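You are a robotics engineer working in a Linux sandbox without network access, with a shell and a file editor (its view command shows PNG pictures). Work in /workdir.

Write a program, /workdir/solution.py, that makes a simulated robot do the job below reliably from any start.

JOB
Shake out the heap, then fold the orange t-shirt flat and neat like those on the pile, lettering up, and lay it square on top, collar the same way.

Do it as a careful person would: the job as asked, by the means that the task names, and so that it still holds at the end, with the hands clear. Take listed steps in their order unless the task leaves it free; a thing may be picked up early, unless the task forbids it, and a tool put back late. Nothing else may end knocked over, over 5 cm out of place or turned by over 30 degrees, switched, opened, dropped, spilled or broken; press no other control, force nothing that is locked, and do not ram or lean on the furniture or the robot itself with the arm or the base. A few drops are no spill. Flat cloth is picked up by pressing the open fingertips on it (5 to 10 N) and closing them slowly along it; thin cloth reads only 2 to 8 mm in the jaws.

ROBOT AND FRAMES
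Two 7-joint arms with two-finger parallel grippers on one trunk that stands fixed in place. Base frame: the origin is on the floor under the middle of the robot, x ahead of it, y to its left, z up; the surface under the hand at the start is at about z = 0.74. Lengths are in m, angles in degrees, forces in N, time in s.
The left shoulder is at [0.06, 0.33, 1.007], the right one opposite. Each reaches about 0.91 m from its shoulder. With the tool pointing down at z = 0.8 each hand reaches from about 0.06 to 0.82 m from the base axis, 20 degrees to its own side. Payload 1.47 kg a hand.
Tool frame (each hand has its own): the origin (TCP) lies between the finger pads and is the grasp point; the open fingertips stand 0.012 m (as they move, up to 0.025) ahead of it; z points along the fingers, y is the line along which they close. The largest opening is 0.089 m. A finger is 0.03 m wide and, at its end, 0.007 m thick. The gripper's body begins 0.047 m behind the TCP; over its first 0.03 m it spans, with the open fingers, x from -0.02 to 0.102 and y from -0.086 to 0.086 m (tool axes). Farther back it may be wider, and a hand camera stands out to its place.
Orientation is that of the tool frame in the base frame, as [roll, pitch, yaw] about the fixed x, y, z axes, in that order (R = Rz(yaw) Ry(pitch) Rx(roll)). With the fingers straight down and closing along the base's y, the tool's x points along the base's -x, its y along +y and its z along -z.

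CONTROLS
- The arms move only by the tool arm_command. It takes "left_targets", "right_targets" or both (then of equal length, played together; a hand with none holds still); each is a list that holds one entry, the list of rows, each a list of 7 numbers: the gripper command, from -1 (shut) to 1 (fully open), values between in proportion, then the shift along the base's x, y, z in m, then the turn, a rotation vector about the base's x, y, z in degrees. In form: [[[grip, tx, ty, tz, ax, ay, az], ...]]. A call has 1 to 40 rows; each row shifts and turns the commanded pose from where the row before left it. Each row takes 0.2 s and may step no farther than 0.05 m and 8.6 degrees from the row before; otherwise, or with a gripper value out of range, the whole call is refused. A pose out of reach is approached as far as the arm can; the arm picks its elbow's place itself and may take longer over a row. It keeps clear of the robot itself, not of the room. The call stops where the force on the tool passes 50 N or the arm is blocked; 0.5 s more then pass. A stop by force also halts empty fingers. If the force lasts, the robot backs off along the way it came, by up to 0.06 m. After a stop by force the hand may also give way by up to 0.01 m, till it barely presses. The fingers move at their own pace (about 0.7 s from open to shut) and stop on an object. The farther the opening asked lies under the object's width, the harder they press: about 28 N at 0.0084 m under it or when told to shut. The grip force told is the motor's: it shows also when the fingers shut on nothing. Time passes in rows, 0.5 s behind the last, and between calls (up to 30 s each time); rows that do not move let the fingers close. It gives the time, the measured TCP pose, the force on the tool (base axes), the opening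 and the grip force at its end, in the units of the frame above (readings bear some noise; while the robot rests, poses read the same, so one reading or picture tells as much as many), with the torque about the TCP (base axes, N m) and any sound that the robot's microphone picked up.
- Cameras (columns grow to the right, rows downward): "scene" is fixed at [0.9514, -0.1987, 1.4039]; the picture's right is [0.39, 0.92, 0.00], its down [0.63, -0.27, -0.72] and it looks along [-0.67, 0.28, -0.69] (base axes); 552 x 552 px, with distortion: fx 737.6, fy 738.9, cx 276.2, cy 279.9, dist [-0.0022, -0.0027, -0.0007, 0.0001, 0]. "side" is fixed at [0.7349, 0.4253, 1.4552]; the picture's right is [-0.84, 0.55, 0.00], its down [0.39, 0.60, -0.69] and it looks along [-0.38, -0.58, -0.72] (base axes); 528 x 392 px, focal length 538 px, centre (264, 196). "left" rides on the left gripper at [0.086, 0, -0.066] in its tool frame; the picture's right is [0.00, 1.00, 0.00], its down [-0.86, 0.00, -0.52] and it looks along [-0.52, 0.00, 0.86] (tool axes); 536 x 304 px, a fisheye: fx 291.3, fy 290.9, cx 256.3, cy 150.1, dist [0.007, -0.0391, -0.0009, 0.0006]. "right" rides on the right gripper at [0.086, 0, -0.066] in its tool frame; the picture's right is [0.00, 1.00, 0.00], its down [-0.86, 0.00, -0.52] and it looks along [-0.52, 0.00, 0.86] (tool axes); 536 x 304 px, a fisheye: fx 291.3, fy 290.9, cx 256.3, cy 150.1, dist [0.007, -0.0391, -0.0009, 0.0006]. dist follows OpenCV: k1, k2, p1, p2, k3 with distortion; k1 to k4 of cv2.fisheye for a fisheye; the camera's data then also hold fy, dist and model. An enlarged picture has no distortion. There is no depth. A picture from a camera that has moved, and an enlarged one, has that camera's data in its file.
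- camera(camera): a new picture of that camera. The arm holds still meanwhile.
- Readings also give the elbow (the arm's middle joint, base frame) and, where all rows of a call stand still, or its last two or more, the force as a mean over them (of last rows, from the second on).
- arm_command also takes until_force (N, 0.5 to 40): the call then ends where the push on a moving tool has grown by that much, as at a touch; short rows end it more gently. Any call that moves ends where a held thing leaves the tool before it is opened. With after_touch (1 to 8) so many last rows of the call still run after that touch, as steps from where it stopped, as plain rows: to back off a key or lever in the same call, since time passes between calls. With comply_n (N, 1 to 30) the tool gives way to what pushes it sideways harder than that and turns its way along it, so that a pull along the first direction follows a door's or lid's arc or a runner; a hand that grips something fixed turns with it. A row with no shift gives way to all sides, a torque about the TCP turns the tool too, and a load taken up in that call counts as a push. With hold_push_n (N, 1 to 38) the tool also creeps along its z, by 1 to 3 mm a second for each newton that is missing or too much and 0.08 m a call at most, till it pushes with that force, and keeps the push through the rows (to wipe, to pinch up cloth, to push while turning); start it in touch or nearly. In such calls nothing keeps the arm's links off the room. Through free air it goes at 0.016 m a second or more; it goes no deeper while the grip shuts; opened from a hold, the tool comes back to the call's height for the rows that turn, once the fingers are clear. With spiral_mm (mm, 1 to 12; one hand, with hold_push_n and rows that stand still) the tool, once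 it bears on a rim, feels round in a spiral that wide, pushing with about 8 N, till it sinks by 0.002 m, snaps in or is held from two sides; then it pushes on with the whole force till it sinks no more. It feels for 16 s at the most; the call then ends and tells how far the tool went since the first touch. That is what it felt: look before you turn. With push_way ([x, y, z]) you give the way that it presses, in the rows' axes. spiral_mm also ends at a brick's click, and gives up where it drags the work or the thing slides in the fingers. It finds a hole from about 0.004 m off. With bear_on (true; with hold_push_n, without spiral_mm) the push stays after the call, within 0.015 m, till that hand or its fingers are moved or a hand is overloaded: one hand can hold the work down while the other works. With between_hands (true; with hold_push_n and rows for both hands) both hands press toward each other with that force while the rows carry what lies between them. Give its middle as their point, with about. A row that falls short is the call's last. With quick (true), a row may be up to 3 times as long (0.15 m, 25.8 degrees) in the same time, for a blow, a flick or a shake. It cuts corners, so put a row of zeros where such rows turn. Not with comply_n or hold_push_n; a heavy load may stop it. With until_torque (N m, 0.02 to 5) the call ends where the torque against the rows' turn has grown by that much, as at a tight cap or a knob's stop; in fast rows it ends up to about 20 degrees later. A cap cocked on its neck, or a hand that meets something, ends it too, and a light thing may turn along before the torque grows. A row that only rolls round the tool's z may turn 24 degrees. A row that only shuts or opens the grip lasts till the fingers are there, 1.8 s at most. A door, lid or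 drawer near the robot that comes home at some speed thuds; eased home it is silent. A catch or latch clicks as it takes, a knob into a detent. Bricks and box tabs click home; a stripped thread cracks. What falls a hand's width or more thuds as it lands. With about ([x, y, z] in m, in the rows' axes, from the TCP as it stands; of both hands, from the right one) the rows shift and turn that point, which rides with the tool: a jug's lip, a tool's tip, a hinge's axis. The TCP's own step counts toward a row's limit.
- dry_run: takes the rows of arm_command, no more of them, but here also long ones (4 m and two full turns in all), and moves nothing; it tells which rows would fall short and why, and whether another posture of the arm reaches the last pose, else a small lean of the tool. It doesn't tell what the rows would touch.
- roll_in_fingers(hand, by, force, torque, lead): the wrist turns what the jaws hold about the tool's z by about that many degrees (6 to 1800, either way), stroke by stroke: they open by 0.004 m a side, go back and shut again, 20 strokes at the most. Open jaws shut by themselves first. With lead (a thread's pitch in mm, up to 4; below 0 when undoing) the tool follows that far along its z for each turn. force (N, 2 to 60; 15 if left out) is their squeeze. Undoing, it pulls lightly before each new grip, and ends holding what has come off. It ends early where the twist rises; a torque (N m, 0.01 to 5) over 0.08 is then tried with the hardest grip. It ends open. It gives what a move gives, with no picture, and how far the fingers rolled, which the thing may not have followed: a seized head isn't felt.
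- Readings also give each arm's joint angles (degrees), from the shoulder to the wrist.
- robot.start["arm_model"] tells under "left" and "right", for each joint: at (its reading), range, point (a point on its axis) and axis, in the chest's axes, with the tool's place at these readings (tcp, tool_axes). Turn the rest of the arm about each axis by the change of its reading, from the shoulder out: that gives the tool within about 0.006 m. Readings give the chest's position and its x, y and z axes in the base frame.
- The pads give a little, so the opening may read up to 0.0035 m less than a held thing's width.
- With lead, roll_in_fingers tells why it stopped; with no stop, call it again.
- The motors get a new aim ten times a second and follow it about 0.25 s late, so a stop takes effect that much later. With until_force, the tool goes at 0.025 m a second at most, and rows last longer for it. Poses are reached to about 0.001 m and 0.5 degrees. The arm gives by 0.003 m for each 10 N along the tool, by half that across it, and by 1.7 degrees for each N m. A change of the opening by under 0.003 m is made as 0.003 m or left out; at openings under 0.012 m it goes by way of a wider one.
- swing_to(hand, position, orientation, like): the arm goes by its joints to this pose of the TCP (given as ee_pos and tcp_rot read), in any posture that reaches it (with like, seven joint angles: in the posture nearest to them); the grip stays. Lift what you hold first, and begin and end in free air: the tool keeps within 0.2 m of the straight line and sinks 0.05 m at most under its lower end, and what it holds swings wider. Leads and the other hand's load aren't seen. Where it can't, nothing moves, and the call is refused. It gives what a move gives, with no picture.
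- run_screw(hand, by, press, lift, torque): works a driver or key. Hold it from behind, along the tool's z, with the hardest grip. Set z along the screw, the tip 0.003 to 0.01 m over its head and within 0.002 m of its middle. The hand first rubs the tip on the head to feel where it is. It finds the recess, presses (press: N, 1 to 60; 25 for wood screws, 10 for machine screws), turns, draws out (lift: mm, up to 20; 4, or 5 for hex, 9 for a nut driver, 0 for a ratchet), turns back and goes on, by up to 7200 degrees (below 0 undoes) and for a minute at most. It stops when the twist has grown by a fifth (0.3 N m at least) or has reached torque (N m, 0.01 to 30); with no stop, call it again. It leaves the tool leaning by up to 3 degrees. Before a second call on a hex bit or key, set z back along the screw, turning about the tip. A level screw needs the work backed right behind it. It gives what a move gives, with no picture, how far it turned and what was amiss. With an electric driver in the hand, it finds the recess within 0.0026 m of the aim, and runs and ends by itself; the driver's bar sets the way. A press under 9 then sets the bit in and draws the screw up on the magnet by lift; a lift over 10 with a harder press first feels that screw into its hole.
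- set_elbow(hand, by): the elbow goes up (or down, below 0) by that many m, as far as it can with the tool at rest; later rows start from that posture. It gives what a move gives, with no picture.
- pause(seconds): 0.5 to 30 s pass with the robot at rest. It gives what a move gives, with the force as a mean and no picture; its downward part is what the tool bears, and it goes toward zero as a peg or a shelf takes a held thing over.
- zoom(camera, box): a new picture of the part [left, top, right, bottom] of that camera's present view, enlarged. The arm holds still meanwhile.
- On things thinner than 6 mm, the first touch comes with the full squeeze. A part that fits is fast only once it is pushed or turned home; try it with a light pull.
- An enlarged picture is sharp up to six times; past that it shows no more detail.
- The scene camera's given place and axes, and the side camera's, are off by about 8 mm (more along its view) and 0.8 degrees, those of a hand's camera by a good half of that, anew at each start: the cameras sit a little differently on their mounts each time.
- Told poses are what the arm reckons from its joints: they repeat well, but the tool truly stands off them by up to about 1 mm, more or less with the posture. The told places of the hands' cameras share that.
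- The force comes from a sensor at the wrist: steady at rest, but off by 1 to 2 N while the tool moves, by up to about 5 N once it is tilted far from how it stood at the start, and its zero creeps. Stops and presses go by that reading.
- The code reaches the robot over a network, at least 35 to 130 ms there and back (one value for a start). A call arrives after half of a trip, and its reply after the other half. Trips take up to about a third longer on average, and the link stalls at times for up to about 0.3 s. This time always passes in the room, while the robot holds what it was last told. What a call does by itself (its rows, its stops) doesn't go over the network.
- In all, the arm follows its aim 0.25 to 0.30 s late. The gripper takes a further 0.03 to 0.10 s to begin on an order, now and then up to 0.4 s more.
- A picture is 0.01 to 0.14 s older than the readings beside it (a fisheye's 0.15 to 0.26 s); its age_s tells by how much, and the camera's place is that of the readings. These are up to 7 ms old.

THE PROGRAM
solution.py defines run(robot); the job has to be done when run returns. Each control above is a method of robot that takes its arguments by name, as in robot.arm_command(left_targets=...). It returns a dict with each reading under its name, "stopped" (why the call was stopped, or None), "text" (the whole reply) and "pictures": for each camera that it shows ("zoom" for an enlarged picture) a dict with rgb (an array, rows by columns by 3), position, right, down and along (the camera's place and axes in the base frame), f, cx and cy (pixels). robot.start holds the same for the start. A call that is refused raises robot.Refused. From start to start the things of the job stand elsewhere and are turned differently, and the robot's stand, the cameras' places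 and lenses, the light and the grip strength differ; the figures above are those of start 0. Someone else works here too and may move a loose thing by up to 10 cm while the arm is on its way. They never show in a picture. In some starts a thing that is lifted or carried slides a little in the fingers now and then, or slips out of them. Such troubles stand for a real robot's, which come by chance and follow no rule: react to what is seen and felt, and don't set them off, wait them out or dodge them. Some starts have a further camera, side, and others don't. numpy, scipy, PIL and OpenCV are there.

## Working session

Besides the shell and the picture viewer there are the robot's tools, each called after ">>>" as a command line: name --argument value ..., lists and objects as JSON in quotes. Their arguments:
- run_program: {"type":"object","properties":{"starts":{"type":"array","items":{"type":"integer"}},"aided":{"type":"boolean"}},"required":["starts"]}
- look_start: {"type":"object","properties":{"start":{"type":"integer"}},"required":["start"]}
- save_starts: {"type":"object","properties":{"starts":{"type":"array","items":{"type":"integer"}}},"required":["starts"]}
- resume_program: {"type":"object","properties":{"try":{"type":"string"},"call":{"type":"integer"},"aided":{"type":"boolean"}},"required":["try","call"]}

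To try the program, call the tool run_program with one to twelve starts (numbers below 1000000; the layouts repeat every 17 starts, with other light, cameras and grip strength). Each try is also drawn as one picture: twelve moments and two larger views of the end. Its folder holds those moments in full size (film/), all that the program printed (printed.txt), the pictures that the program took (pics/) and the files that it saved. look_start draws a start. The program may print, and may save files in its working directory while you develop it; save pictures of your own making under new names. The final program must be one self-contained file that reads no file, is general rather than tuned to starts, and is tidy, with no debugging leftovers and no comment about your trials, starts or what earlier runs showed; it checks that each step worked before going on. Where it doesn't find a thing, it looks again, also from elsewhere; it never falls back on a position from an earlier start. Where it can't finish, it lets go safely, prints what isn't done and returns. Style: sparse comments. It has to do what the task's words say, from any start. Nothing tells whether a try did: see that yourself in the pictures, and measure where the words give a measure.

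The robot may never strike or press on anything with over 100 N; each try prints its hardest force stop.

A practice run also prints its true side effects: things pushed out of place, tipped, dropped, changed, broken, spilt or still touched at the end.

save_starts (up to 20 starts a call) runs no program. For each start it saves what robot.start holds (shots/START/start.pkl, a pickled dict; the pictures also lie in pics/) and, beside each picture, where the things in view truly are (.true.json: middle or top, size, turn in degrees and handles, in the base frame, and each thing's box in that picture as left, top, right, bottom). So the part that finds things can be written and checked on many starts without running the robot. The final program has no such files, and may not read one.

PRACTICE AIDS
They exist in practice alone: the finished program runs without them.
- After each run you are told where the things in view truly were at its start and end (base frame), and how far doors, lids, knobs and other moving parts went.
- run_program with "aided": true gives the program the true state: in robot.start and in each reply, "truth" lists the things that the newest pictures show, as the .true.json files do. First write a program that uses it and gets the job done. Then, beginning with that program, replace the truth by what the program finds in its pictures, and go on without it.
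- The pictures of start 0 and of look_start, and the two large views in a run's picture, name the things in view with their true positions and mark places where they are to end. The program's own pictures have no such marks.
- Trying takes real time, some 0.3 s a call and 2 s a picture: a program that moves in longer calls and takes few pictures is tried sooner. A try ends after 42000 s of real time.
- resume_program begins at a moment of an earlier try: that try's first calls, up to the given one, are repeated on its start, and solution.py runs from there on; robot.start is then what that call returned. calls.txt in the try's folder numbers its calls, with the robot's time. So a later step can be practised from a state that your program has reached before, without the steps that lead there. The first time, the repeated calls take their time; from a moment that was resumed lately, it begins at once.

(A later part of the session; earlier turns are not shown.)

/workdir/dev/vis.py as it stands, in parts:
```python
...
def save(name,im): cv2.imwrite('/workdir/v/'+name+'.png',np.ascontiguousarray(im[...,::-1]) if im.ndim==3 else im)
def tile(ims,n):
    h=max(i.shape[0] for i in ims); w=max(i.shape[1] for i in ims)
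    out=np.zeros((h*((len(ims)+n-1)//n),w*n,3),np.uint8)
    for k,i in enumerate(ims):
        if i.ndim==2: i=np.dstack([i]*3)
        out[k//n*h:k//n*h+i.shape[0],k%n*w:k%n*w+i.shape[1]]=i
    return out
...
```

```bash
cd /workdir; ls -la . dev runs v 2>/dev/null | head -120; cat dev/base.py
```

```text
.:
total 52
drwxr-xr-x  8 agent agent  4096 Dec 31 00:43 .
drwxr-xr-x 22 root  root   4096 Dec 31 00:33 ..
drwxr-xr-x  2 agent agent  4096 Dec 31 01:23 dev
drwxr-xr-x  2 agent agent  4096 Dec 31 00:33 pics
drwxr-xr-x  6 agent agent  4096 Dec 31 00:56 runs
drwxr-xr-x 19 agent agent  4096 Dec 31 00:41 shots
-rw-r--r--  1 agent agent 19701 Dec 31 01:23 solution.py
drwxr-xr-x  3 agent agent  4096 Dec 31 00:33 start0
drwxr-xr-x  2 agent agent  4096 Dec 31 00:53 v

dev:
total 56
drwxr-xr-x 2 agent agent  4096 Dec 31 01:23 .
drwxr-xr-x 8 agent agent  4096 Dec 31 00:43 ..
-rw-r--r-- 1 agent agent 11372 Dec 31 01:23 base.py
-rw-r--r-- 1 agent agent  1275 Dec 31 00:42 e1.py
-rw-r--r-- 1 agent agent  4123 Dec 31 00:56 e2.py
-rw-r--r-- 1 agent agent  8329 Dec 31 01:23 e3.py
-rw-r--r-- 1 agent agent  1628 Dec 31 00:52 kin.py
-rw-r--r-- 1 agent agent  2297 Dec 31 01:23 mock.py
-rw-r--r-- 1 agent agent  2725 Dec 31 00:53 vis.py

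runs:
total 24
drwxr-xr-x 6 agent agent 4096 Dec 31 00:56 .
drwxr-xr-x 8 agent agent 4096 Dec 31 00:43 ..
drwxr-xr-x 4 agent agent 4096 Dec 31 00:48 002_start0
drwxr-xr-x 4 agent agent 4096 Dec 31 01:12 003_start0
drwxr-xr-x 4 agent agent 4096 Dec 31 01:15 003_start13
drwxr-xr-x 4 agent agent 4096 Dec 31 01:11 003_start6

v:
total 13832
drwxr-xr-x 2 agent agent    4096 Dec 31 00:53 .
drwxr-xr-x 8 agent agent    4096 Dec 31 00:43 ..
-rw-r--r-- 1 agent agent 2722390 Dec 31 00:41 all_left.png
-rw-r--r-- 1 agent agent 2914541 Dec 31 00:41 all_right.png
-rw-r--r-- 1 agent agent 2651881 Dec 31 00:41 all_scene.png
-rw-r--r-- 1 agent agent 2332690 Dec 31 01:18 t.png
-rw-r--r-- 1 agent agent 3524857 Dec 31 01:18 t2.png
import time
import numpy as np
import cv2
from scipy import ndimage
from scipy.spatial.transform import Rotation as Rot

HANDS = ("left", "right")
SIDE = {"left": 1.0, "right": -1.0}
OTHER = {"left": "right", "right": "left"}
DOWN = np.diag([1.0, -1.0, -1.0])
OPEN, SHUT = 0.089, 0.0
ELBOW_Y = -0.44
MODEL = {'left': {'at': [74.94, -34.13, -44.58, 126.02, -23.54, 80.58, -140.09], 'range': [[-175.0, 175.0], [-116.0, 118.0], [-175.0, 175.0], [-3.0, 181.0], [-175.0, 175.0], [-95.0, 178.0], [-175.0, 175.0]], 'point': [[0.06, 0.33, 0.0], [0.06, 0.33, 0.0], [0.0173, 0.4888, 0.2425], [0.0609, 0.4684, 0.2635], [0.3492, 0.2684, 0.2776], [0.3492, 0.2684, 0.2776], [0.4076, 0.2198, 0.1806]], 'axis': [[0.0, 0.0, -1.0], [0.9657, 0.2598, 0.0], [0.1458, -0.5418, -0.8277], [0.5369, 0.7461, -0.3938], [-0.7578, 0.6317, 0.1635], [0.6403, 0.7681, 0.0002], [-0.0003, 0.0, 1.0]], 'slides': [False, False, False, False, False, False, False], 'tcp': [0.4076, 0.2198, 0.0308], 'tool_axes': [[-1.0, -0.0016, -0.0003], [-0.0016, 1.0, 0.0], [0.0003, 0.0, -1.0]]}, 'right': {'at': [83.34, -16.4, -50.27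, 116.4, -12.99, 74.62, -142.27], 'range': [[-175.0, 175.0], [-116.0, 118.0], [-175.0, 175.0], [-3.0, 181.0], [-175.0, 175.0], [-95.0, 178.0], [-175.0, 175.0]], 'point': [[0.06, -0.33, 0.0], [0.06, -0.33, 0.0], [0.0504, -0.4122, 0.2811], [0.0942, -0.3849, 0.2906], [0.3819, -0.1843, 0.2727], [0.3819, -0.1843, 0.2727], [0.442, -0.1377, 0.1757]], 'axis': [[0.0, 0.0, 1.0], [-0.9933, 0.1159, 0.0], [-0.0327, -0.2805, 0.9593], [-0.5493, 0.8069, 0.2172], [0.7625, 0.5903, -0.2648], [-0.6121, 0.7908, 0.0004], [0.0, 0.0005, -1.0]], 'slides': [False, False, False, False, False, False, False], 'tcp': [0.442, -0.1376, 0.0259], 'tool_axes': [[-1.0, -0.0002, 0.0], [-0.0002, 1.0, 0.0005], [0.0, 0.0005, -1.0]]}}


def unit(v):
    v = np.asarray(v, float)
    return v / max(np.linalg.norm(v), 1e-9)


def heading(degrees):
    return np.array([np.cos(np.radians(degrees)), np.sin(np.radians(degrees))])


def bearing(v):
    return float(np.degrees(np.arctan2(v[1], v[0])))


def wrap(degrees, period=360.0):
    return (degrees + period / 2) % period - period / 2


def pose(p, yaw=0.0, tilt=0.0, toward=None, width=np.nan):
    """x, y, z, lean along x and y, the camera's side, opening."""
    return np.r_[p, tilt * heading(yaw if toward is None else toward), yaw, width]


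def rotation(s):
    return (Rot.from_rotvec([s[4], -s[3], 0], degrees=True) * Rot.from_euler("z", s[5], degrees=True)).as_matrix() @ DOWN


class Chain:
    """One arm's kinematics, to foresee its reach and where its elbow goes."""

    def __init__(self, model, chest):
        self.zero, self.limits = np.radians(model["at"]), np.radians(model["range"])
        self.points, self.tcp = np.array(model["point"]) + chest, np.array(model["tcp"]) + chest
        self.axes, self.frame = np.array([unit(v) for v in model["axis"]]), np.array(model["tool_axes"]).T

    def forward(self, q):
        r, t, points, axes = np.eye(3), np.zeros(3), [], []
        for point, axis, turn in zip(self.points, self.axes, Rot.from_rotvec(self.axes * (q - self.zero)[:, None]).as_matrix()):
            points.append(r @ point + t)
            axes.append(r @ axis)
            r, t = r @ turn, t + r @ (point - turn @ point)
        tcp, points, axes = r @ self.tcp + t, np.array(points), np.array(axes)
        return tcp, r @ self.frame, np.vstack([np.cross(axes, tcp - points).T, 0.3 * axes.T]), points[3] - 0.12 * axes[3]

    def solve(self, q, s):
        goal = rotation(s)
        for _ in range(30):
            tcp, frame, jacobian, housing = self.forward(q)
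            miss = np.r_[s[:3] - tcp, 0.3 * cv2.Rodrigues(goal @ frame.T)[0].ravel()]
            if np.linalg.norm(miss) < 5e-4:
                break
            step = jacobian.T @ np.linalg.solve(jacobian @ jacobian.T + 1e-4 * np.eye(6), miss)
            q = np.clip(q + step * min(1, 0.25 / abs(step).max()), *self.limits.T)
        return q, np.linalg.norm(miss), housing

    def outmost(self, q, path):
        """The least y that the elbow's housing has along a path."""
        least = np.inf
        for s in path:
            q, _, housing = self.solve(q, s)
            least = min(least, housing[1])
        return least

    def tucked(self, q, s):
        """The same pose with the elbow a little further to the left."""
        idle = np.linalg.svd(self.forward(q)[2])[2][-1]
        return max((self.solve(q + sign * 0.25 * idle, s) for sign in (1, -1)), key=lambda r: r[2][1])[0]


class Arms:
    def __init__(self, robot):
        self.robot = robot
        self.chain = {h: Chain(MODEL[h], [0, 0, 1.007]) for h in HANDS}
        self.last = robot.start
        self.at = {}
        for h in HANDS:
            r = self.rot(h)
            lean = np.degrees(np.arccos(np.clip(-r[2, 2], -1, 1))) * unit(r[:2, 2])
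            flat = Rot.from_rotvec([lean[1], -lean[0], 0], degrees=True).as_matrix() @ r
            joints = self.last[h + "_joint angles"]
            guess = -SIDE[h] * 35 + (joints[6] if h == "left" else -joints[6])
            yaw = guess + wrap(bearing(flat[:2, 0]) - guess)
            self.at[h] = np.r_[self.pos(h), lean, yaw, self.width(h) if self.width(h) > 0.02 else SHUT]

    def pos(self, h):
        return np.array(self.last[h + "_ee_pos"], float)

    def rot(self, h):
        return Rot.from_euler("xyz", self.last[h + "_tcp_rot"], degrees=True).as_matrix()

    def width(self, h):
        return self.last[h + "_width"]

    def force(self, h):
        return np.array(self.last[h + "_wrist_force"], float)

    def to(self, h, p=None, by=None, width=None):
        s = self.at[h].copy()
        if p is not None:
            s[:3] = p
        if by is not None:
            s[:3] += by
        if width is not None:
            s[6] = width
        return s

    def move(self, *legs, **options):
        """Each leg maps hands to poses; step is its row length, rows its least number of rows."""
        hands = [h for h in HANDS if any(h in leg for leg in legs)]
        longest, sharpest = (0.14, 24.0) if options.get("quick") else (0.047, 8.0)
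        paths = {h: [] for h in hands}
        at = {h: np.r_[self.pos(h), self.at[h][3:]] for h in hands}
        for leg in legs:
            goal = {h: np.where(np.isnan(leg.get(h, at[h])), at[h], leg.get(h, at[h])) for h in hands}
            n = leg.get("rows", 1)
            for h in hands:
                d = goal[h] - at[h]
                n = max(n, np.linalg.norm(d[:3]) / leg.get("step", longest), np.hypot(np.hypot(d[3], d[4]), d[5]) / leg.get("turn", sharpest) * (1.15 if abs(d[5]) > 1 and np.hypot(d[3], d[4]) > 1 else 1))
            n = int(np.ceil(n - 1e-6))
            for h in hands:
                for k in range(1, n + 1):
                    s = at[h] + (goal[h] - at[h]) * k / n
                    if not leg.get("ramp"):
                        s[6] = goal[h][6]
                    paths[h].append(s)
            at = goal
        if "right" in hands:
            self.clear_rack(paths["right"])
        rows = {h: [] for h in hands}
        for h in hands:
            p, r = self.pos(h), self.rot(h)
            for s in paths[h]:
                shift, turn = s[:3] - p, Rot.from_matrix(rotation(s) @ r.T).as_rotvec(degrees=True)
                turn *= min(1.0, 1.07 * sharpest / max(np.linalg.norm(turn), 1e-9))
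                rows[h].append([float(v) for v in np.r_[np.clip(2 * s[6] / OPEN - 1, -1, 1), shift, turn]])
                p, r = s[:3], Rot.from_rotvec(turn, degrees=True).as_matrix() @ r
            self.at[h] = at[h]
        for k in range(0, len(rows[hands[0]]), 40):
            self.last = self.robot.arm_command(**{h + "_targets": [rows[h][k:k + 40]] for h in hands}, **options)
            self.log(len(rows[hands[0]]), options)
            if self.last["stopped"]:
                break
        return self.last

    def joints(self, h):
        return np.radians(self.last[h + "_joint angles"])

    def clear_rack(self, path):
        """The rack stands close to the right elbow, so lean that inward before a path that would bring it out."""
        chain, q = self.chain["right"], self.joints("right")
        here = np.r_[self.pos("right"), self.at["right"][3:]]
        first = chain.outmost(q, path)
        if first > min(ELBOW_Y, chain.forward(q)[3][1] - 0.001):
            return
        for _ in range(12):
            q = chain.tucked(q, here)
            if chain.outmost(q, path) > ELBOW_Y + 0.025:
                break
        print("TUCK", round(first, 3), "->", round(chain.outmost(q, path), 3), np.degrees(q).round())
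        self.swing("right", here, q)

    def swing(self, h, s, q):
        self.last = self.robot.swing_to(hand=h, position=s[:3].tolist(), like=np.degrees(q).tolist(),
                                        orientation=Rot.from_matrix(rotation(s)).as_euler("xyz", degrees=True).tolist())
        self.at[h][:6] = s[:6]
        self.log(0, "swing")

    def log(self, n, options):
        r = self.last
        print("[%s t=%.1f rows=%d %s] stop=%s" % (time.strftime("%H:%M:%S"), r["clock"], n, options, r["stopped"]))
        for h in HANDS:
            print("    %s p=%s err=%.3f w=%.4f f=%s elbow=%s q=%s" % (h[0], r[h + "_ee_pos"], np.linalg.norm(self.pos(h) - self.at[h][:3]), r[h + "_width"], r[h + "_wrist_force"], r[h + "_elbow"], [round(v) for v in r[h + "_joint angles"]]))
        print("      housing y %.3f" % self.chain["right"].forward(self.joints("right"))[3][1])
        for line in r["text"].splitlines():
            if not line.startswith(("left_", "right_", "clock", "chest", "left joints", "right joints", "hardest", "stops so")):
                print("    !", line)
        print(end="", flush=True)


def project(pic, pts):
    d = np.asarray(pts, float) - pic["position"]
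    x, y, z = d @ pic["right"], d @ pic["down"], d @ pic["along"]
    if pic.get("model") == "fisheye":
        k = pic["dist"]
        r = np.hypot(x, y) + 1e-12
        t = np.arctan2(r, z)
        s = t * (1 + k[0] * t ** 2 + k[1] * t ** 4 + k[2] * t ** 6 + k[3] * t ** 8) / r
        behind = t > 1.2
    else:
        behind = z < 1e-3
        s = 1 / np.maximum(z, 1e-3)
    uv = np.stack([pic["f"] * x * s + pic["cx"], pic.get("fy", pic["f"]) * y * s + pic["cy"]], -1)
    return np.where(behind[..., None], -1e4, uv)


def ray(pic, uv):
    uv = np.asarray(uv, float)
    x, y = (uv[..., 0] - pic["cx"]) / pic["f"], (uv[..., 1] - pic["cy"]) / pic.get("fy", pic["f"])
    z = np.ones_like(x)
    if pic.get("model") == "fisheye":
        k = pic["dist"]
        t = r = np.hypot(x, y) + 1e-12
        for _ in range(8):
            t = r / (1 + k[0] * t ** 2 + k[1] * t ** 4 + k[2] * t ** 6 + k[3] * t ** 8)
        x, y, z = x * np.sin(t) / r, y * np.sin(t) / r, np.cos(t)
    d = x[..., None] * pic["right"] + y[..., None] * pic["down"] + z[..., None] * pic["along"]
    return d / np.linalg.norm(d, axis=-1, keepdims=True)


ORIGIN, CELL, SHAPE = np.array([0.15, -0.45]), 0.002, (475, 575)
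GRID = ORIGIN + CELL * np.stack(np.indices(SHAPE), -1)


def from_above(pic, z):
    uv = project(pic, np.dstack([GRID, np.full(SHAPE, z)])).astype(np.float32)
    return cv2.remap(pic["rgb"], uv[..., 0], uv[..., 1], cv2.INTER_LINEAR)


def orangeness(rgb):
    f = cv2.GaussianBlur(rgb.astype(np.float32), (0, 0), 0.8) + 6
    return np.log(f[..., 0] / f[..., 2])
```

```bash
cd /workdir; cat dev/e3.py; cat dev/mock.py; cat dev/kin.py; cat dev/vis.py
```

```text
import os
TABLE = 0.74
SHOULDER = {h: np.array([0.06, 0.33 * SIDE[h]]) for h in HANDS}


def truth(r, name="orange t-shirt"):
    return [t for t in r.get("truth", []) if t["name"] == name]


def tips_ahead(width):
    return 0.0265 - 1.6 * width ** 2


def stance(h, spot, across, width, lift=0.0):
    """The pose whose fingertips touch the table at a spot and close along the bearing across."""
    out = spot - SHOULDER[h]
    yaw = bearing(out) + wrap(across + 90 - bearing(out), 180)
    tilt = 0.0
    while tilt < 45 and np.linalg.norm(out - 0.25 * np.sin(np.radians(tilt)) * heading(yaw)) > 0.685:
        tilt += 5
    t = np.radians(tilt)
    back = tips_ahead(width) * np.sin(t) - 0.012 * np.cos(t) * (tilt > 0)
    return pose([*(spot - back * heading(yaw)), TABLE + tips_ahead(width) * np.cos(t) + 0.012 * np.sin(t) + lift], yaw, tilt, width=width)


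class Job:
    def __init__(self, robot):
        self.robot, self.a = robot, Arms(robot)
        self.n = int(os.getcwd().split("start")[-1]) if "start" in os.getcwd() else 0

    def cam(self, c, tag=""):
        r = self.robot.camera(camera=c)
        t = truth(r)
        print("cam", c, tag, [(u["own_corners"], u["neck"], u["lies_open"]) for u in t], flush=True)
        self.truth = t[0] if t else None
        return r["pictures"][c]

    def mask(self, pic):
        m = orangeness(from_above(pic, 0.742)) > 0.6
        d = GRID - self.pile["centre"][:2]
        u = heading(self.pile["yaw"])
        m &= ~((abs(d @ u) < 0.14) & (abs(d @ [-u[1], u[0]]) < 0.15))
        m &= (GRID[..., 0] > self.near) & (GRID[..., 1] > self.edge) & (GRID[..., 0] < 1.0)
        m = ndimage.binary_opening(ndimage.binary_fill_holes(m), iterations=2)
        lab, n = ndimage.label(m)
        return lab == 1 + np.argmax(np.bincount(lab.ravel())[1:]) if n else m

    def tip(self, mask, way, inset=0.018):
        pts = GRID[mask]
        tip = pts[np.argmax(pts @ way)]
        way = unit(tip - pts[np.linalg.norm(pts - tip, axis=1) < 0.04].mean(0))
        print("tip", tip, way)
        return tip - inset * way, bearing(way) + 90

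    def pinch(self, spots, before=(), width=0.045, also={}):
        a = self.a
        a.move(*before, {**also, **{h: stance(h, *s, width, 0.07) for h, s in spots.items()}}, {h: stance(h, *s, width, 0.008) for h, s in spots.items()}, quick=True)
        zero = {h: a.force(h)[2] for h in spots}
        low = {h: stance(h, *s, width, -0.0005) for h, s in spots.items()}
        legs = [{**low, "rows": 2}]
        if self.n % 2:
            a.move(legs.pop())
        a.move(*legs, {**{h: a.to(h, low[h][:3] + [0, 0, 0.003], width=SHUT) if False else np.r_[low[h][:2], low[h][2] + 0.0025, low[h][3:6], SHUT] for h in spots}, "rows": 5, "ramp": True})
        print("PINCH", {h: (a.width(h), round(a.force(h)[2] - zero[h], 1)) for h in spots})

    def shake(self, at, by=0.13):
        low = {h: s - np.r_[0, 0, by, 0, 0, 0, 0] for h, s in at.items()}
        return [low, at, low, at]

    def hang_length(self, pic):
        hold = self.a.pos("right")
        m = orangeness(pic["rgb"]) > 0.7
        v, u = np.nonzero(ndimage.binary_opening(m, iterations=1))
        d = ray(pic, np.stack([u, v], -1))
        to = hold[:2] - pic["position"][:2]
        p = pic["position"] + d * (to @ to / np.maximum(d[:, :2] @ to, 1e-3))[:, None]
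        p = p[(np.linalg.norm(p[:, :2] - hold[:2], axis=1) < 0.2) & (p[:, 2] > 0.76)]
        return hold[2] - np.sort(p[:, 2])[5] if len(p) > 50 else 0.3

    def pair(self, x, d, z, tilt, yc=0.03):
        return {h: pose([x, yc + SIDE[h] * d / 2, z], -SIDE[h] * 30, tilt, -SIDE[h] * 10) for h in HANDS}

    def run(self):
        a = self.a
        self.pile = truth(self.robot.start, "folded orange t-shirt")
        second = abs(truth(self.robot.start)[0]["centre"][0] - 0.527) < 0.01
        self.near, self.edge = (0.24, -0.32) if second else (0.28, -0.26)
        top = pose([0.50, 0.02, 1.33], 0, 27, width=OPEN)
        park = pose([0.56, -0.27, 1.25], 20, 27)
        z = a.pos("right")[2]
        a.move({"right": pose([0.56, -0.12, z], 130), "left": pose([0.45, 0.22, 1.15], -130)}, quick=True)
        s = pose([0.58, -0.18, 1.1], 20, 10)
        q = a.chain["right"].solve(np.radians([80, 35, -60, 85, 35, 70, 0]), s)[0]
        a.swing("right", s, q)
        a.move({"left": top, "right": park}, quick=True)
        r = self.robot.camera(camera="left")
        self.pile = (truth(r, "folded orange t-shirt") or self.pile)[0]
        m = self.mask(r["pictures"]["left"])
        centre = GRID[m].mean(0)
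        pts = GRID[m]
        spot = self.tip(m, unit(pts[np.argmax(np.linalg.norm(pts - centre, axis=1))] - centre), 0.02)
        side = pose([0.50, 0.34, 1.0], -75, 112)
        aside = pose([0.50, 0.25, 1.25], -20, 31, width=OPEN)
        self.pinch({"right": spot}, also={"left": aside})
        for k in range(4):
            hang = {"right": pose([0.60, -0.02, 1.46], 30, 70)}
            a.move({"right": a.to("right", by=[0, 0, 0.12])}, {**hang, "left": side, "step": 0.11}, *self.shake(hang), {**hang, "rows": 2}, quick=True)
            length = self.hang_length(self.cam("left", "hang"))
            self.cam("scene")
            print("L", length, "true", None if not self.truth else 1.46 - min(c[2] for c in self.truth["own_corners"] + self.truth["corners"]))
            last = (k > 0 and length > 0.52) or k == 3
            legs = [{"right": pose([0.66, 0.06, TABLE + length + 0.03], 30, 70 if length > 0.5 else 55), "step": 0.1},
                    {"right": pose([0.50, -0.14, TABLE + length - 0.15], 30, 40), "left": pose([0.56, 0.12, 1.22], -20, 31), "step": 0.06}]
            if not last:
                legs += [{"right": pose([0.40, -0.19, TABLE + 0.12], 30, 0), "step": 0.09}, {"right": pose([0.40, -0.19, TABLE + 0.121], 30, 0, width=0.05)},
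                         {"right": pose([0.42, -0.19, TABLE + 0.2], 30, 0, width=0.05), "rows": 2}]
            a.move(*legs, quick=True)
            m = self.mask(self.cam("left", "trail"))
            spot = self.tip(m, unit([0.16, 0.2]))
            if last:
                self.pinch({"left": spot})
                break
            self.pinch({"right": spot}, also={"left": aside})
        d = length - 0.05
        hold = self.pair(0.60, d, 1.28, 45)
        a.move({"left": a.to("left", by=[0, 0, 0.1])}, {**hold, "step": 0.1}, quick=True)
        d = self.stretch(d, 0.60, 1.28, 45)
        hold = self.pair(0.60, d, 1.28, 45)
        a.move(*self.shake(hold, 0.1), self.pair(0.70, d, 1.2, 45), {**self.pair(0.40, d, 0.88, 10), "step": 0.07}, quick=True)
        self.cam("left", "diag held"), self.cam("right"), self.cam("scene")
        a.move({"left": a.to("left", by=[0, -0.08, -0.05]), "right": a.to("right", by=[0, 0.06, -0.03])},
               {"left": a.to("left", a.at["left"][:3] + [0, -0.08, -0.049], width=0.06), "rows": 2}, {"left": top}, quick=True)
        m = self.mask(self.cam("left", "diag"))
        self.robot.zoom(camera="left", box=[116, 0, 416, 300])
        spot = self.tip(m, np.array([1.0, 0.0]))
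        self.pinch({"left": spot})
        d = np.linalg.norm(a.pos("left") - a.pos("right")) - 0.01
        a.move({h: a.to(h, by=[0, 0, 0.1]) for h in HANDS}, {**self.pair(0.60, d, 1.36, 55), "step": 0.1}, quick=True)
        d = self.stretch(d, 0.60, 1.36, 55)
        hold = self.pair(0.60, d, 1.36, 55)
        a.move(*self.shake(hold, 0.1), {**hold, "rows": 2}, quick=True)
        self.cam("scene", "hang2")
        yc = self.edge + 0.26
        a.move(self.pair(0.80, d, 1.27, 60, yc), {**self.pair(0.34, d, 0.81, 5, yc), "step": 0.07}, quick=True)
        a.move({**{h: a.to(h, by=[0, 0, 0.002], width=0.05) for h in HANDS}, "rows": 2}, {h: a.to(h, by=[0, 0, 0.1], width=OPEN) for h in HANDS}, {"left": top, "right": park}, quick=True)
        self.cam("left", "end")
        self.robot.zoom(camera="left", box=[116, 0, 416, 300])

    def stretch(self, d, x, z, tilt):
        a = self.a
        pull = (a.force("right")[1] - a.force("left")[1]) / 2
        if pull < 2.5:
            a.move(self.pair(x, min(d + 0.2, 0.66), z, tilt), until_force=3.5)
        got = a.pos("left")[1] - a.pos("right")[1]
        print("STRETCH", d, pull, "->", got, (a.force("right")[1] - a.force("left")[1]) / 2)
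        return got - 0.012


def run(robot):
    Job(robot).run()
"""Kinematic stand-in for the robot: checks row limits and reach, gives canned pictures."""
import pickle, sys, json, glob, numpy as np
sys.path.insert(0,'/workdir/dev')
from kin import *
class Refused(Exception): pass
class Mock:
    Refused=Refused
    def __init__(s,n):
        s.start=pickle.load(open(f'/workdir/shots/{n}/start.pkl','rb'))
        s.start['truth']=json.load(open(f'/workdir/shots/{n}/pics/000_left.true.json'))['things']
        s.q={h:np.radians(s.start[h+'_joint angles']) for h in K}; s.w={h:0.089 for h in K}; s.t=0
    def reply(s,notes=()):
        r={'stopped':None,'clock':s.t,'text':'\n'.join(notes),'truth':s.start['truth'],'pictures':{}}
        for h in K:
            x,R,P,A=K[h].fk(s.q[h])
            r.update({h+'_ee_pos':x.round(4).tolist(),h+'_tcp_rot':Rot.from_matrix(R).as_euler('xyz',degrees=True).tolist(),h+'_width':s.w[h],h+'_wrist_force':[0,0,0],h+'_elbow':P[3].round(3).tolist(),h+'_joint angles':np.degrees(s.q[h]).tolist()})
        return r
    def arm_command(s,quick=False,**k):
        notes=[]
        for h in K:
            if h+'_targets' not in k: continue
            rows=np.array(k[h+'_targets'][0]); p,R,_,_=K[h].fk(s.q[h]); m=3 if quick else 1
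            assert len(rows)<=40
            for i,r in enumerate(rows):
                assert abs(r[0])<=1 and np.linalg.norm(r[1:4])<=0.05*m and np.linalg.norm(r[4:])<=8.6*m,(h,i,r)
                p=p+r[1:4]; R=Rot.from_rotvec(r[4:],degrees=True).as_matrix()@R
                s.q[h],e=K[h].ik(p,R,s.q[h])
                if e>2e-3: notes.append(f'{h} row {i} short {e:.3f}')
                s.w[h]=max(0.004,(r[0]+1)*0.0445)
        s.t+=0.2*len(rows)+0.6
        return s.reply(notes)
    def swing_to(s,hand,position,orientation,like):
        s.q[hand],e=K[hand].ik(np.array(position),Rot.from_euler('xyz',orientation,degrees=True).as_matrix(),np.radians(like)); s.t+=1.5
        return s.reply()
    def camera(s,camera):
        s.t+=0.1
        return {'pictures':{camera:s.start['pictures'][camera]},'truth':s.start['truth']}
    def zoom(s,camera,box):
        s.t+=0.1
        return {'pictures':{'zoom':s.start['pictures'][camera]},'truth':s.start['truth']}
if __name__=='__main__':
    sys.path.insert(0,'/workdir'); import solution; solution.run(Mock(int(sys.argv[1])))
import pickle, numpy as np
from scipy.spatial.transform import Rotation as Rot
from scipy.optimize import least_squares
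S=pickle.load(open('/workdir/shots/0/start.pkl','rb'))
CH=np.array([0,0,1.007])
def rod(a,t):
    K=np.array([[0,-a[2],a[1]],[a[2],0,-a[0]],[-a[1],a[0],0]])
    return np.eye(3)+np.sin(t)*K+(1-np.cos(t))*K@K
class Kin:
    def __init__(s,h):
        m=S['arm_model'][h]; s.at=np.radians(m['at']); s.rng=np.radians(m['range']); s.pt=np.array(m['point'])+CH
        s.ax=np.array(m['axis']); s.ax/=np.linalg.norm(s.ax,axis=1)[:,None]; s.tcp=np.array(m['tcp'])+CH; s.R=np.array(m['tool_axes']).T
    def fk(s,q):
        R=np.eye(3); t=np.zeros(3); P=[];A=[]
        for i in range(7):
            P.append(R@s.pt[i]+t); A.append(R@s.ax[i])
            r=rod(s.ax[i],q[i]-s.at[i]); t=t+R@(s.pt[i]-r@s.pt[i]); R=R@r
        return R@s.tcp+t,R@s.R,np.array(P),np.array(A)
    def ik(s,p,R,q0,it=60,wq=None):
        q=np.array(q0,float)
        for _ in range(it):
            x,Rx,P,A=s.fk(q)
            e=np.r_[p-x,0.3*Rot.from_matrix(R@Rx.T).as_rotvec()]
            if np.linalg.norm(e)<1e-4: break
            J=np.vstack([np.cross(A,x-P).T,0.3*A.T])
            free=np.ones(7,bool)
            for _ in range(3):
                Jf=J*free
                d=Jf.T@np.linalg.solve(Jf@Jf.T+1e-4*np.eye(6),e)
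                hit=((q+d<s.rng[:,0])|(q+d>s.rng[:,1]))&free
                if not hit.any(): break
                free&=~hit
            d*=min(1,0.25/max(abs(d).max(),1e-9))
            q=np.clip(q+d,s.rng[:,0],s.rng[:,1])
        return q,np.linalg.norm(e)
K={h:Kin(h) for h in ('left','right')}
import json, cv2, numpy as np
def load(path):
    p=json.load(open(path+'.json'))
    for k in ('position','right','down','along','dist'):
        if k in p: p[k]=np.array(p[k],float)
    p['rgb']=cv2.imread(path+'.png')[...,::-1].copy()
    return p
def project(pic, pts):
    d=np.asarray(pts,float)-pic['position']
    x,y,z=d@pic['right'],d@pic['down'],d@pic['along']
    k=pic.get('dist')
    if pic.get('model')=='fisheye':
        r=np.hypot(x,y)+1e-12
        t=np.arctan2(r,z)
        s=t*(1+k[0]*t**2+k[1]*t**4+k[2]*t**6+k[3]*t**8)/r
        u,v=x*s,y*s
        bad=t>1.3
    else:
        bad=z<1e-3
        z=np.maximum(z,1e-3)
        u,v=x/z,y/z
        if k is not None:
            r2=np.minimum(u*u+v*v,1.0)
            s=1+k[0]*r2+k[1]*r2**2+k[4]*r2**3
            u,v=u*s+2*k[2]*u*v+k[3]*(r2+2*u*u), v*s+k[2]*(r2+2*v*v)+2*k[3]*u*v
    return np.stack([np.where(bad,-1e4,pic['f']*u+pic['cx']),np.where(bad,-1e4,pic.get('fy',pic['f'])*v+pic['cy'])],-1)
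def ortho(pic,z=0.74,x0=0.15,x1=1.15,y0=-0.5,y1=1.0,res=0.002):
    xs=np.arange(x0,x1,res); ys=np.arange(y0,y1,res)
    X,Y=np.meshgrid(xs,ys,indexing='ij')
    uv=project(pic,np.stack([X,Y,np.full_like(X,z)],-1)).astype(np.float32)
    return cv2.remap(pic['rgb'],uv[...,0],uv[...,1],cv2.INTER_LINEAR)
def grid(im,x0=0.15,y0=-0.5,res=0.002,step=0.1):
    im=im.copy()
    for x in np.arange(np.ceil(x0/step)*step,x0+im.shape[0]*res,step):
        r=int(round((x-x0)/res)); im[r:r+1,::3]=255; cv2.putText(im,'%.1f'%x,(0,r),0,0.4,(255,255,0))
    for y in np.arange(np.ceil(y0/step)*step,y0+im.shape[1]*res,step):
        c=int(round((y-y0)/res)); im[::3,c:c+1]=255; cv2.putText(im,'%.1f'%y,(c,12),0,0.4,(255,255,0))
    return im
def save(name,im): cv2.imwrite('/workdir/v/'+name+'.png',np.ascontiguousarray(im[...,::-1]) if im.ndim==3 else im)
def tile(ims,n):
    h=max(i.shape[0] for i in ims); w=max(i.shape[1] for i in ims)
    out=np.zeros((h*((len(ims)+n-1)//n),w*n,3),np.uint8)
    for k,i in enumerate(ims):
        if i.ndim==2: i=np.dstack([i]*3)
        out[k//n*h:k//n*h+i.shape[0],k%n*w:k%n*w+i.shape[1]]=i
    return out
def ray(pic,uv):
    uv=np.asarray(uv,float)
    x=(uv[...,0]-pic['cx'])/pic['f']; y=(uv[...,1]-pic['cy'])/pic.get('fy',pic['f'])
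    if pic.get('model')=='fisheye':
        k=pic['dist']; r=np.hypot(x,y)+1e-12; t=r.copy()
        for _ in range(8): t=r/(1+k[0]*t**2+k[1]*t**4+k[2]*t**6+k[3]*t**8)
        x,y,z=x*np.sin(t)/r,y*np.sin(t)/r,np.cos(t)
    else: z=np.ones_like(x)
    d=x[...,None]*pic['right']+y[...,None]*pic['down']+z[...,None]*pic['along']
    return d/np.linalg.norm(d,axis=-1,keepdims=True)
def onz(pic,uv,z):
    d=ray(pic,uv); return pic['position']+d*((z-pic['position'][2])/d[...,2])[...,None]
```

```bash
cd /workdir; ls runs/003_start0 runs/003_start0/film runs/003_start0/pics; cat runs/003_start0/calls.txt | head -50; python3 -c "
import sys; sys.path.insert(0,'dev')
from vis import *
ims=[cv2.imread(f'start0/pics/000_{c}.png')[...,::-1] for c in ('scene','side','left','right')]
save('t',tile(ims,2))"
```

```text
runs/003_start0:
calls.txt
film
film.png
pics
printed.txt
solution.py

runs/003_start0/film:
00_0s.png
01_5s.png
02_10s.png
03_20s.png
04_23s.png
05_26s.png
06_26s.png
07_33s.png
08_34s.png
09_40s.png
10_41s.png
11_43s.png

runs/003_start0/pics:
000_left.json
000_left.png
000_right.json
000_right.png
000_scene.json
000_scene.png
000_side.json
000_side.png
002_left.json
002_left.png
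003_right.json
003_right.png
004_zoom.json
004_zoom.png
016_left.json
016_left.png
017_scene.json
017_scene.png
019_left.json
019_left.png
020_scene.json
020_scene.png
022_left.json
022_left.png
025_left.json
025_left.png
027_scene.json
027_scene.png
036_scene.json
036_scene.png
037_left.json
037_left.png
040_left.json
040_left.png
041_right.json
041_right.png
042_zoom.json
042_zoom.png
1 1.2 s arm_command
2 1.3 s camera
3 1.4 s camera
4 2.8 s zoom
5 4.0 s arm_command
6 5.1 s arm_command
7 6.5 s arm_command
8 8.0 s arm_command
9 10.1 s arm_command
10 12.5 s arm_command
11 19.5 s arm_command
12 22.9 s arm_command
13 23.0 s camera
14 23.1 s camera
15 25.9 s arm_command
16 25.9 s camera
17 26.0 s camera
18 28.4 s arm_command
19 28.5 s camera
20 32.5 s arm_command
21 32.6 s camera
22 34.2 s arm_command
23 34.3 s camera
24 35.3 s arm_command
25 36.3 s arm_command
26 37.2 s arm_command
27 38.1 s arm_command
28 39.0 s arm_command
29 39.9 s arm_command
30 40.9 s arm_command
31 41.0 s camera
32 41.2 s camera
33 42.0 s arm_command
34 42.8 s arm_command
35 42.9 s camera
36 43.0 s camera
37 43.1 s zoom
```

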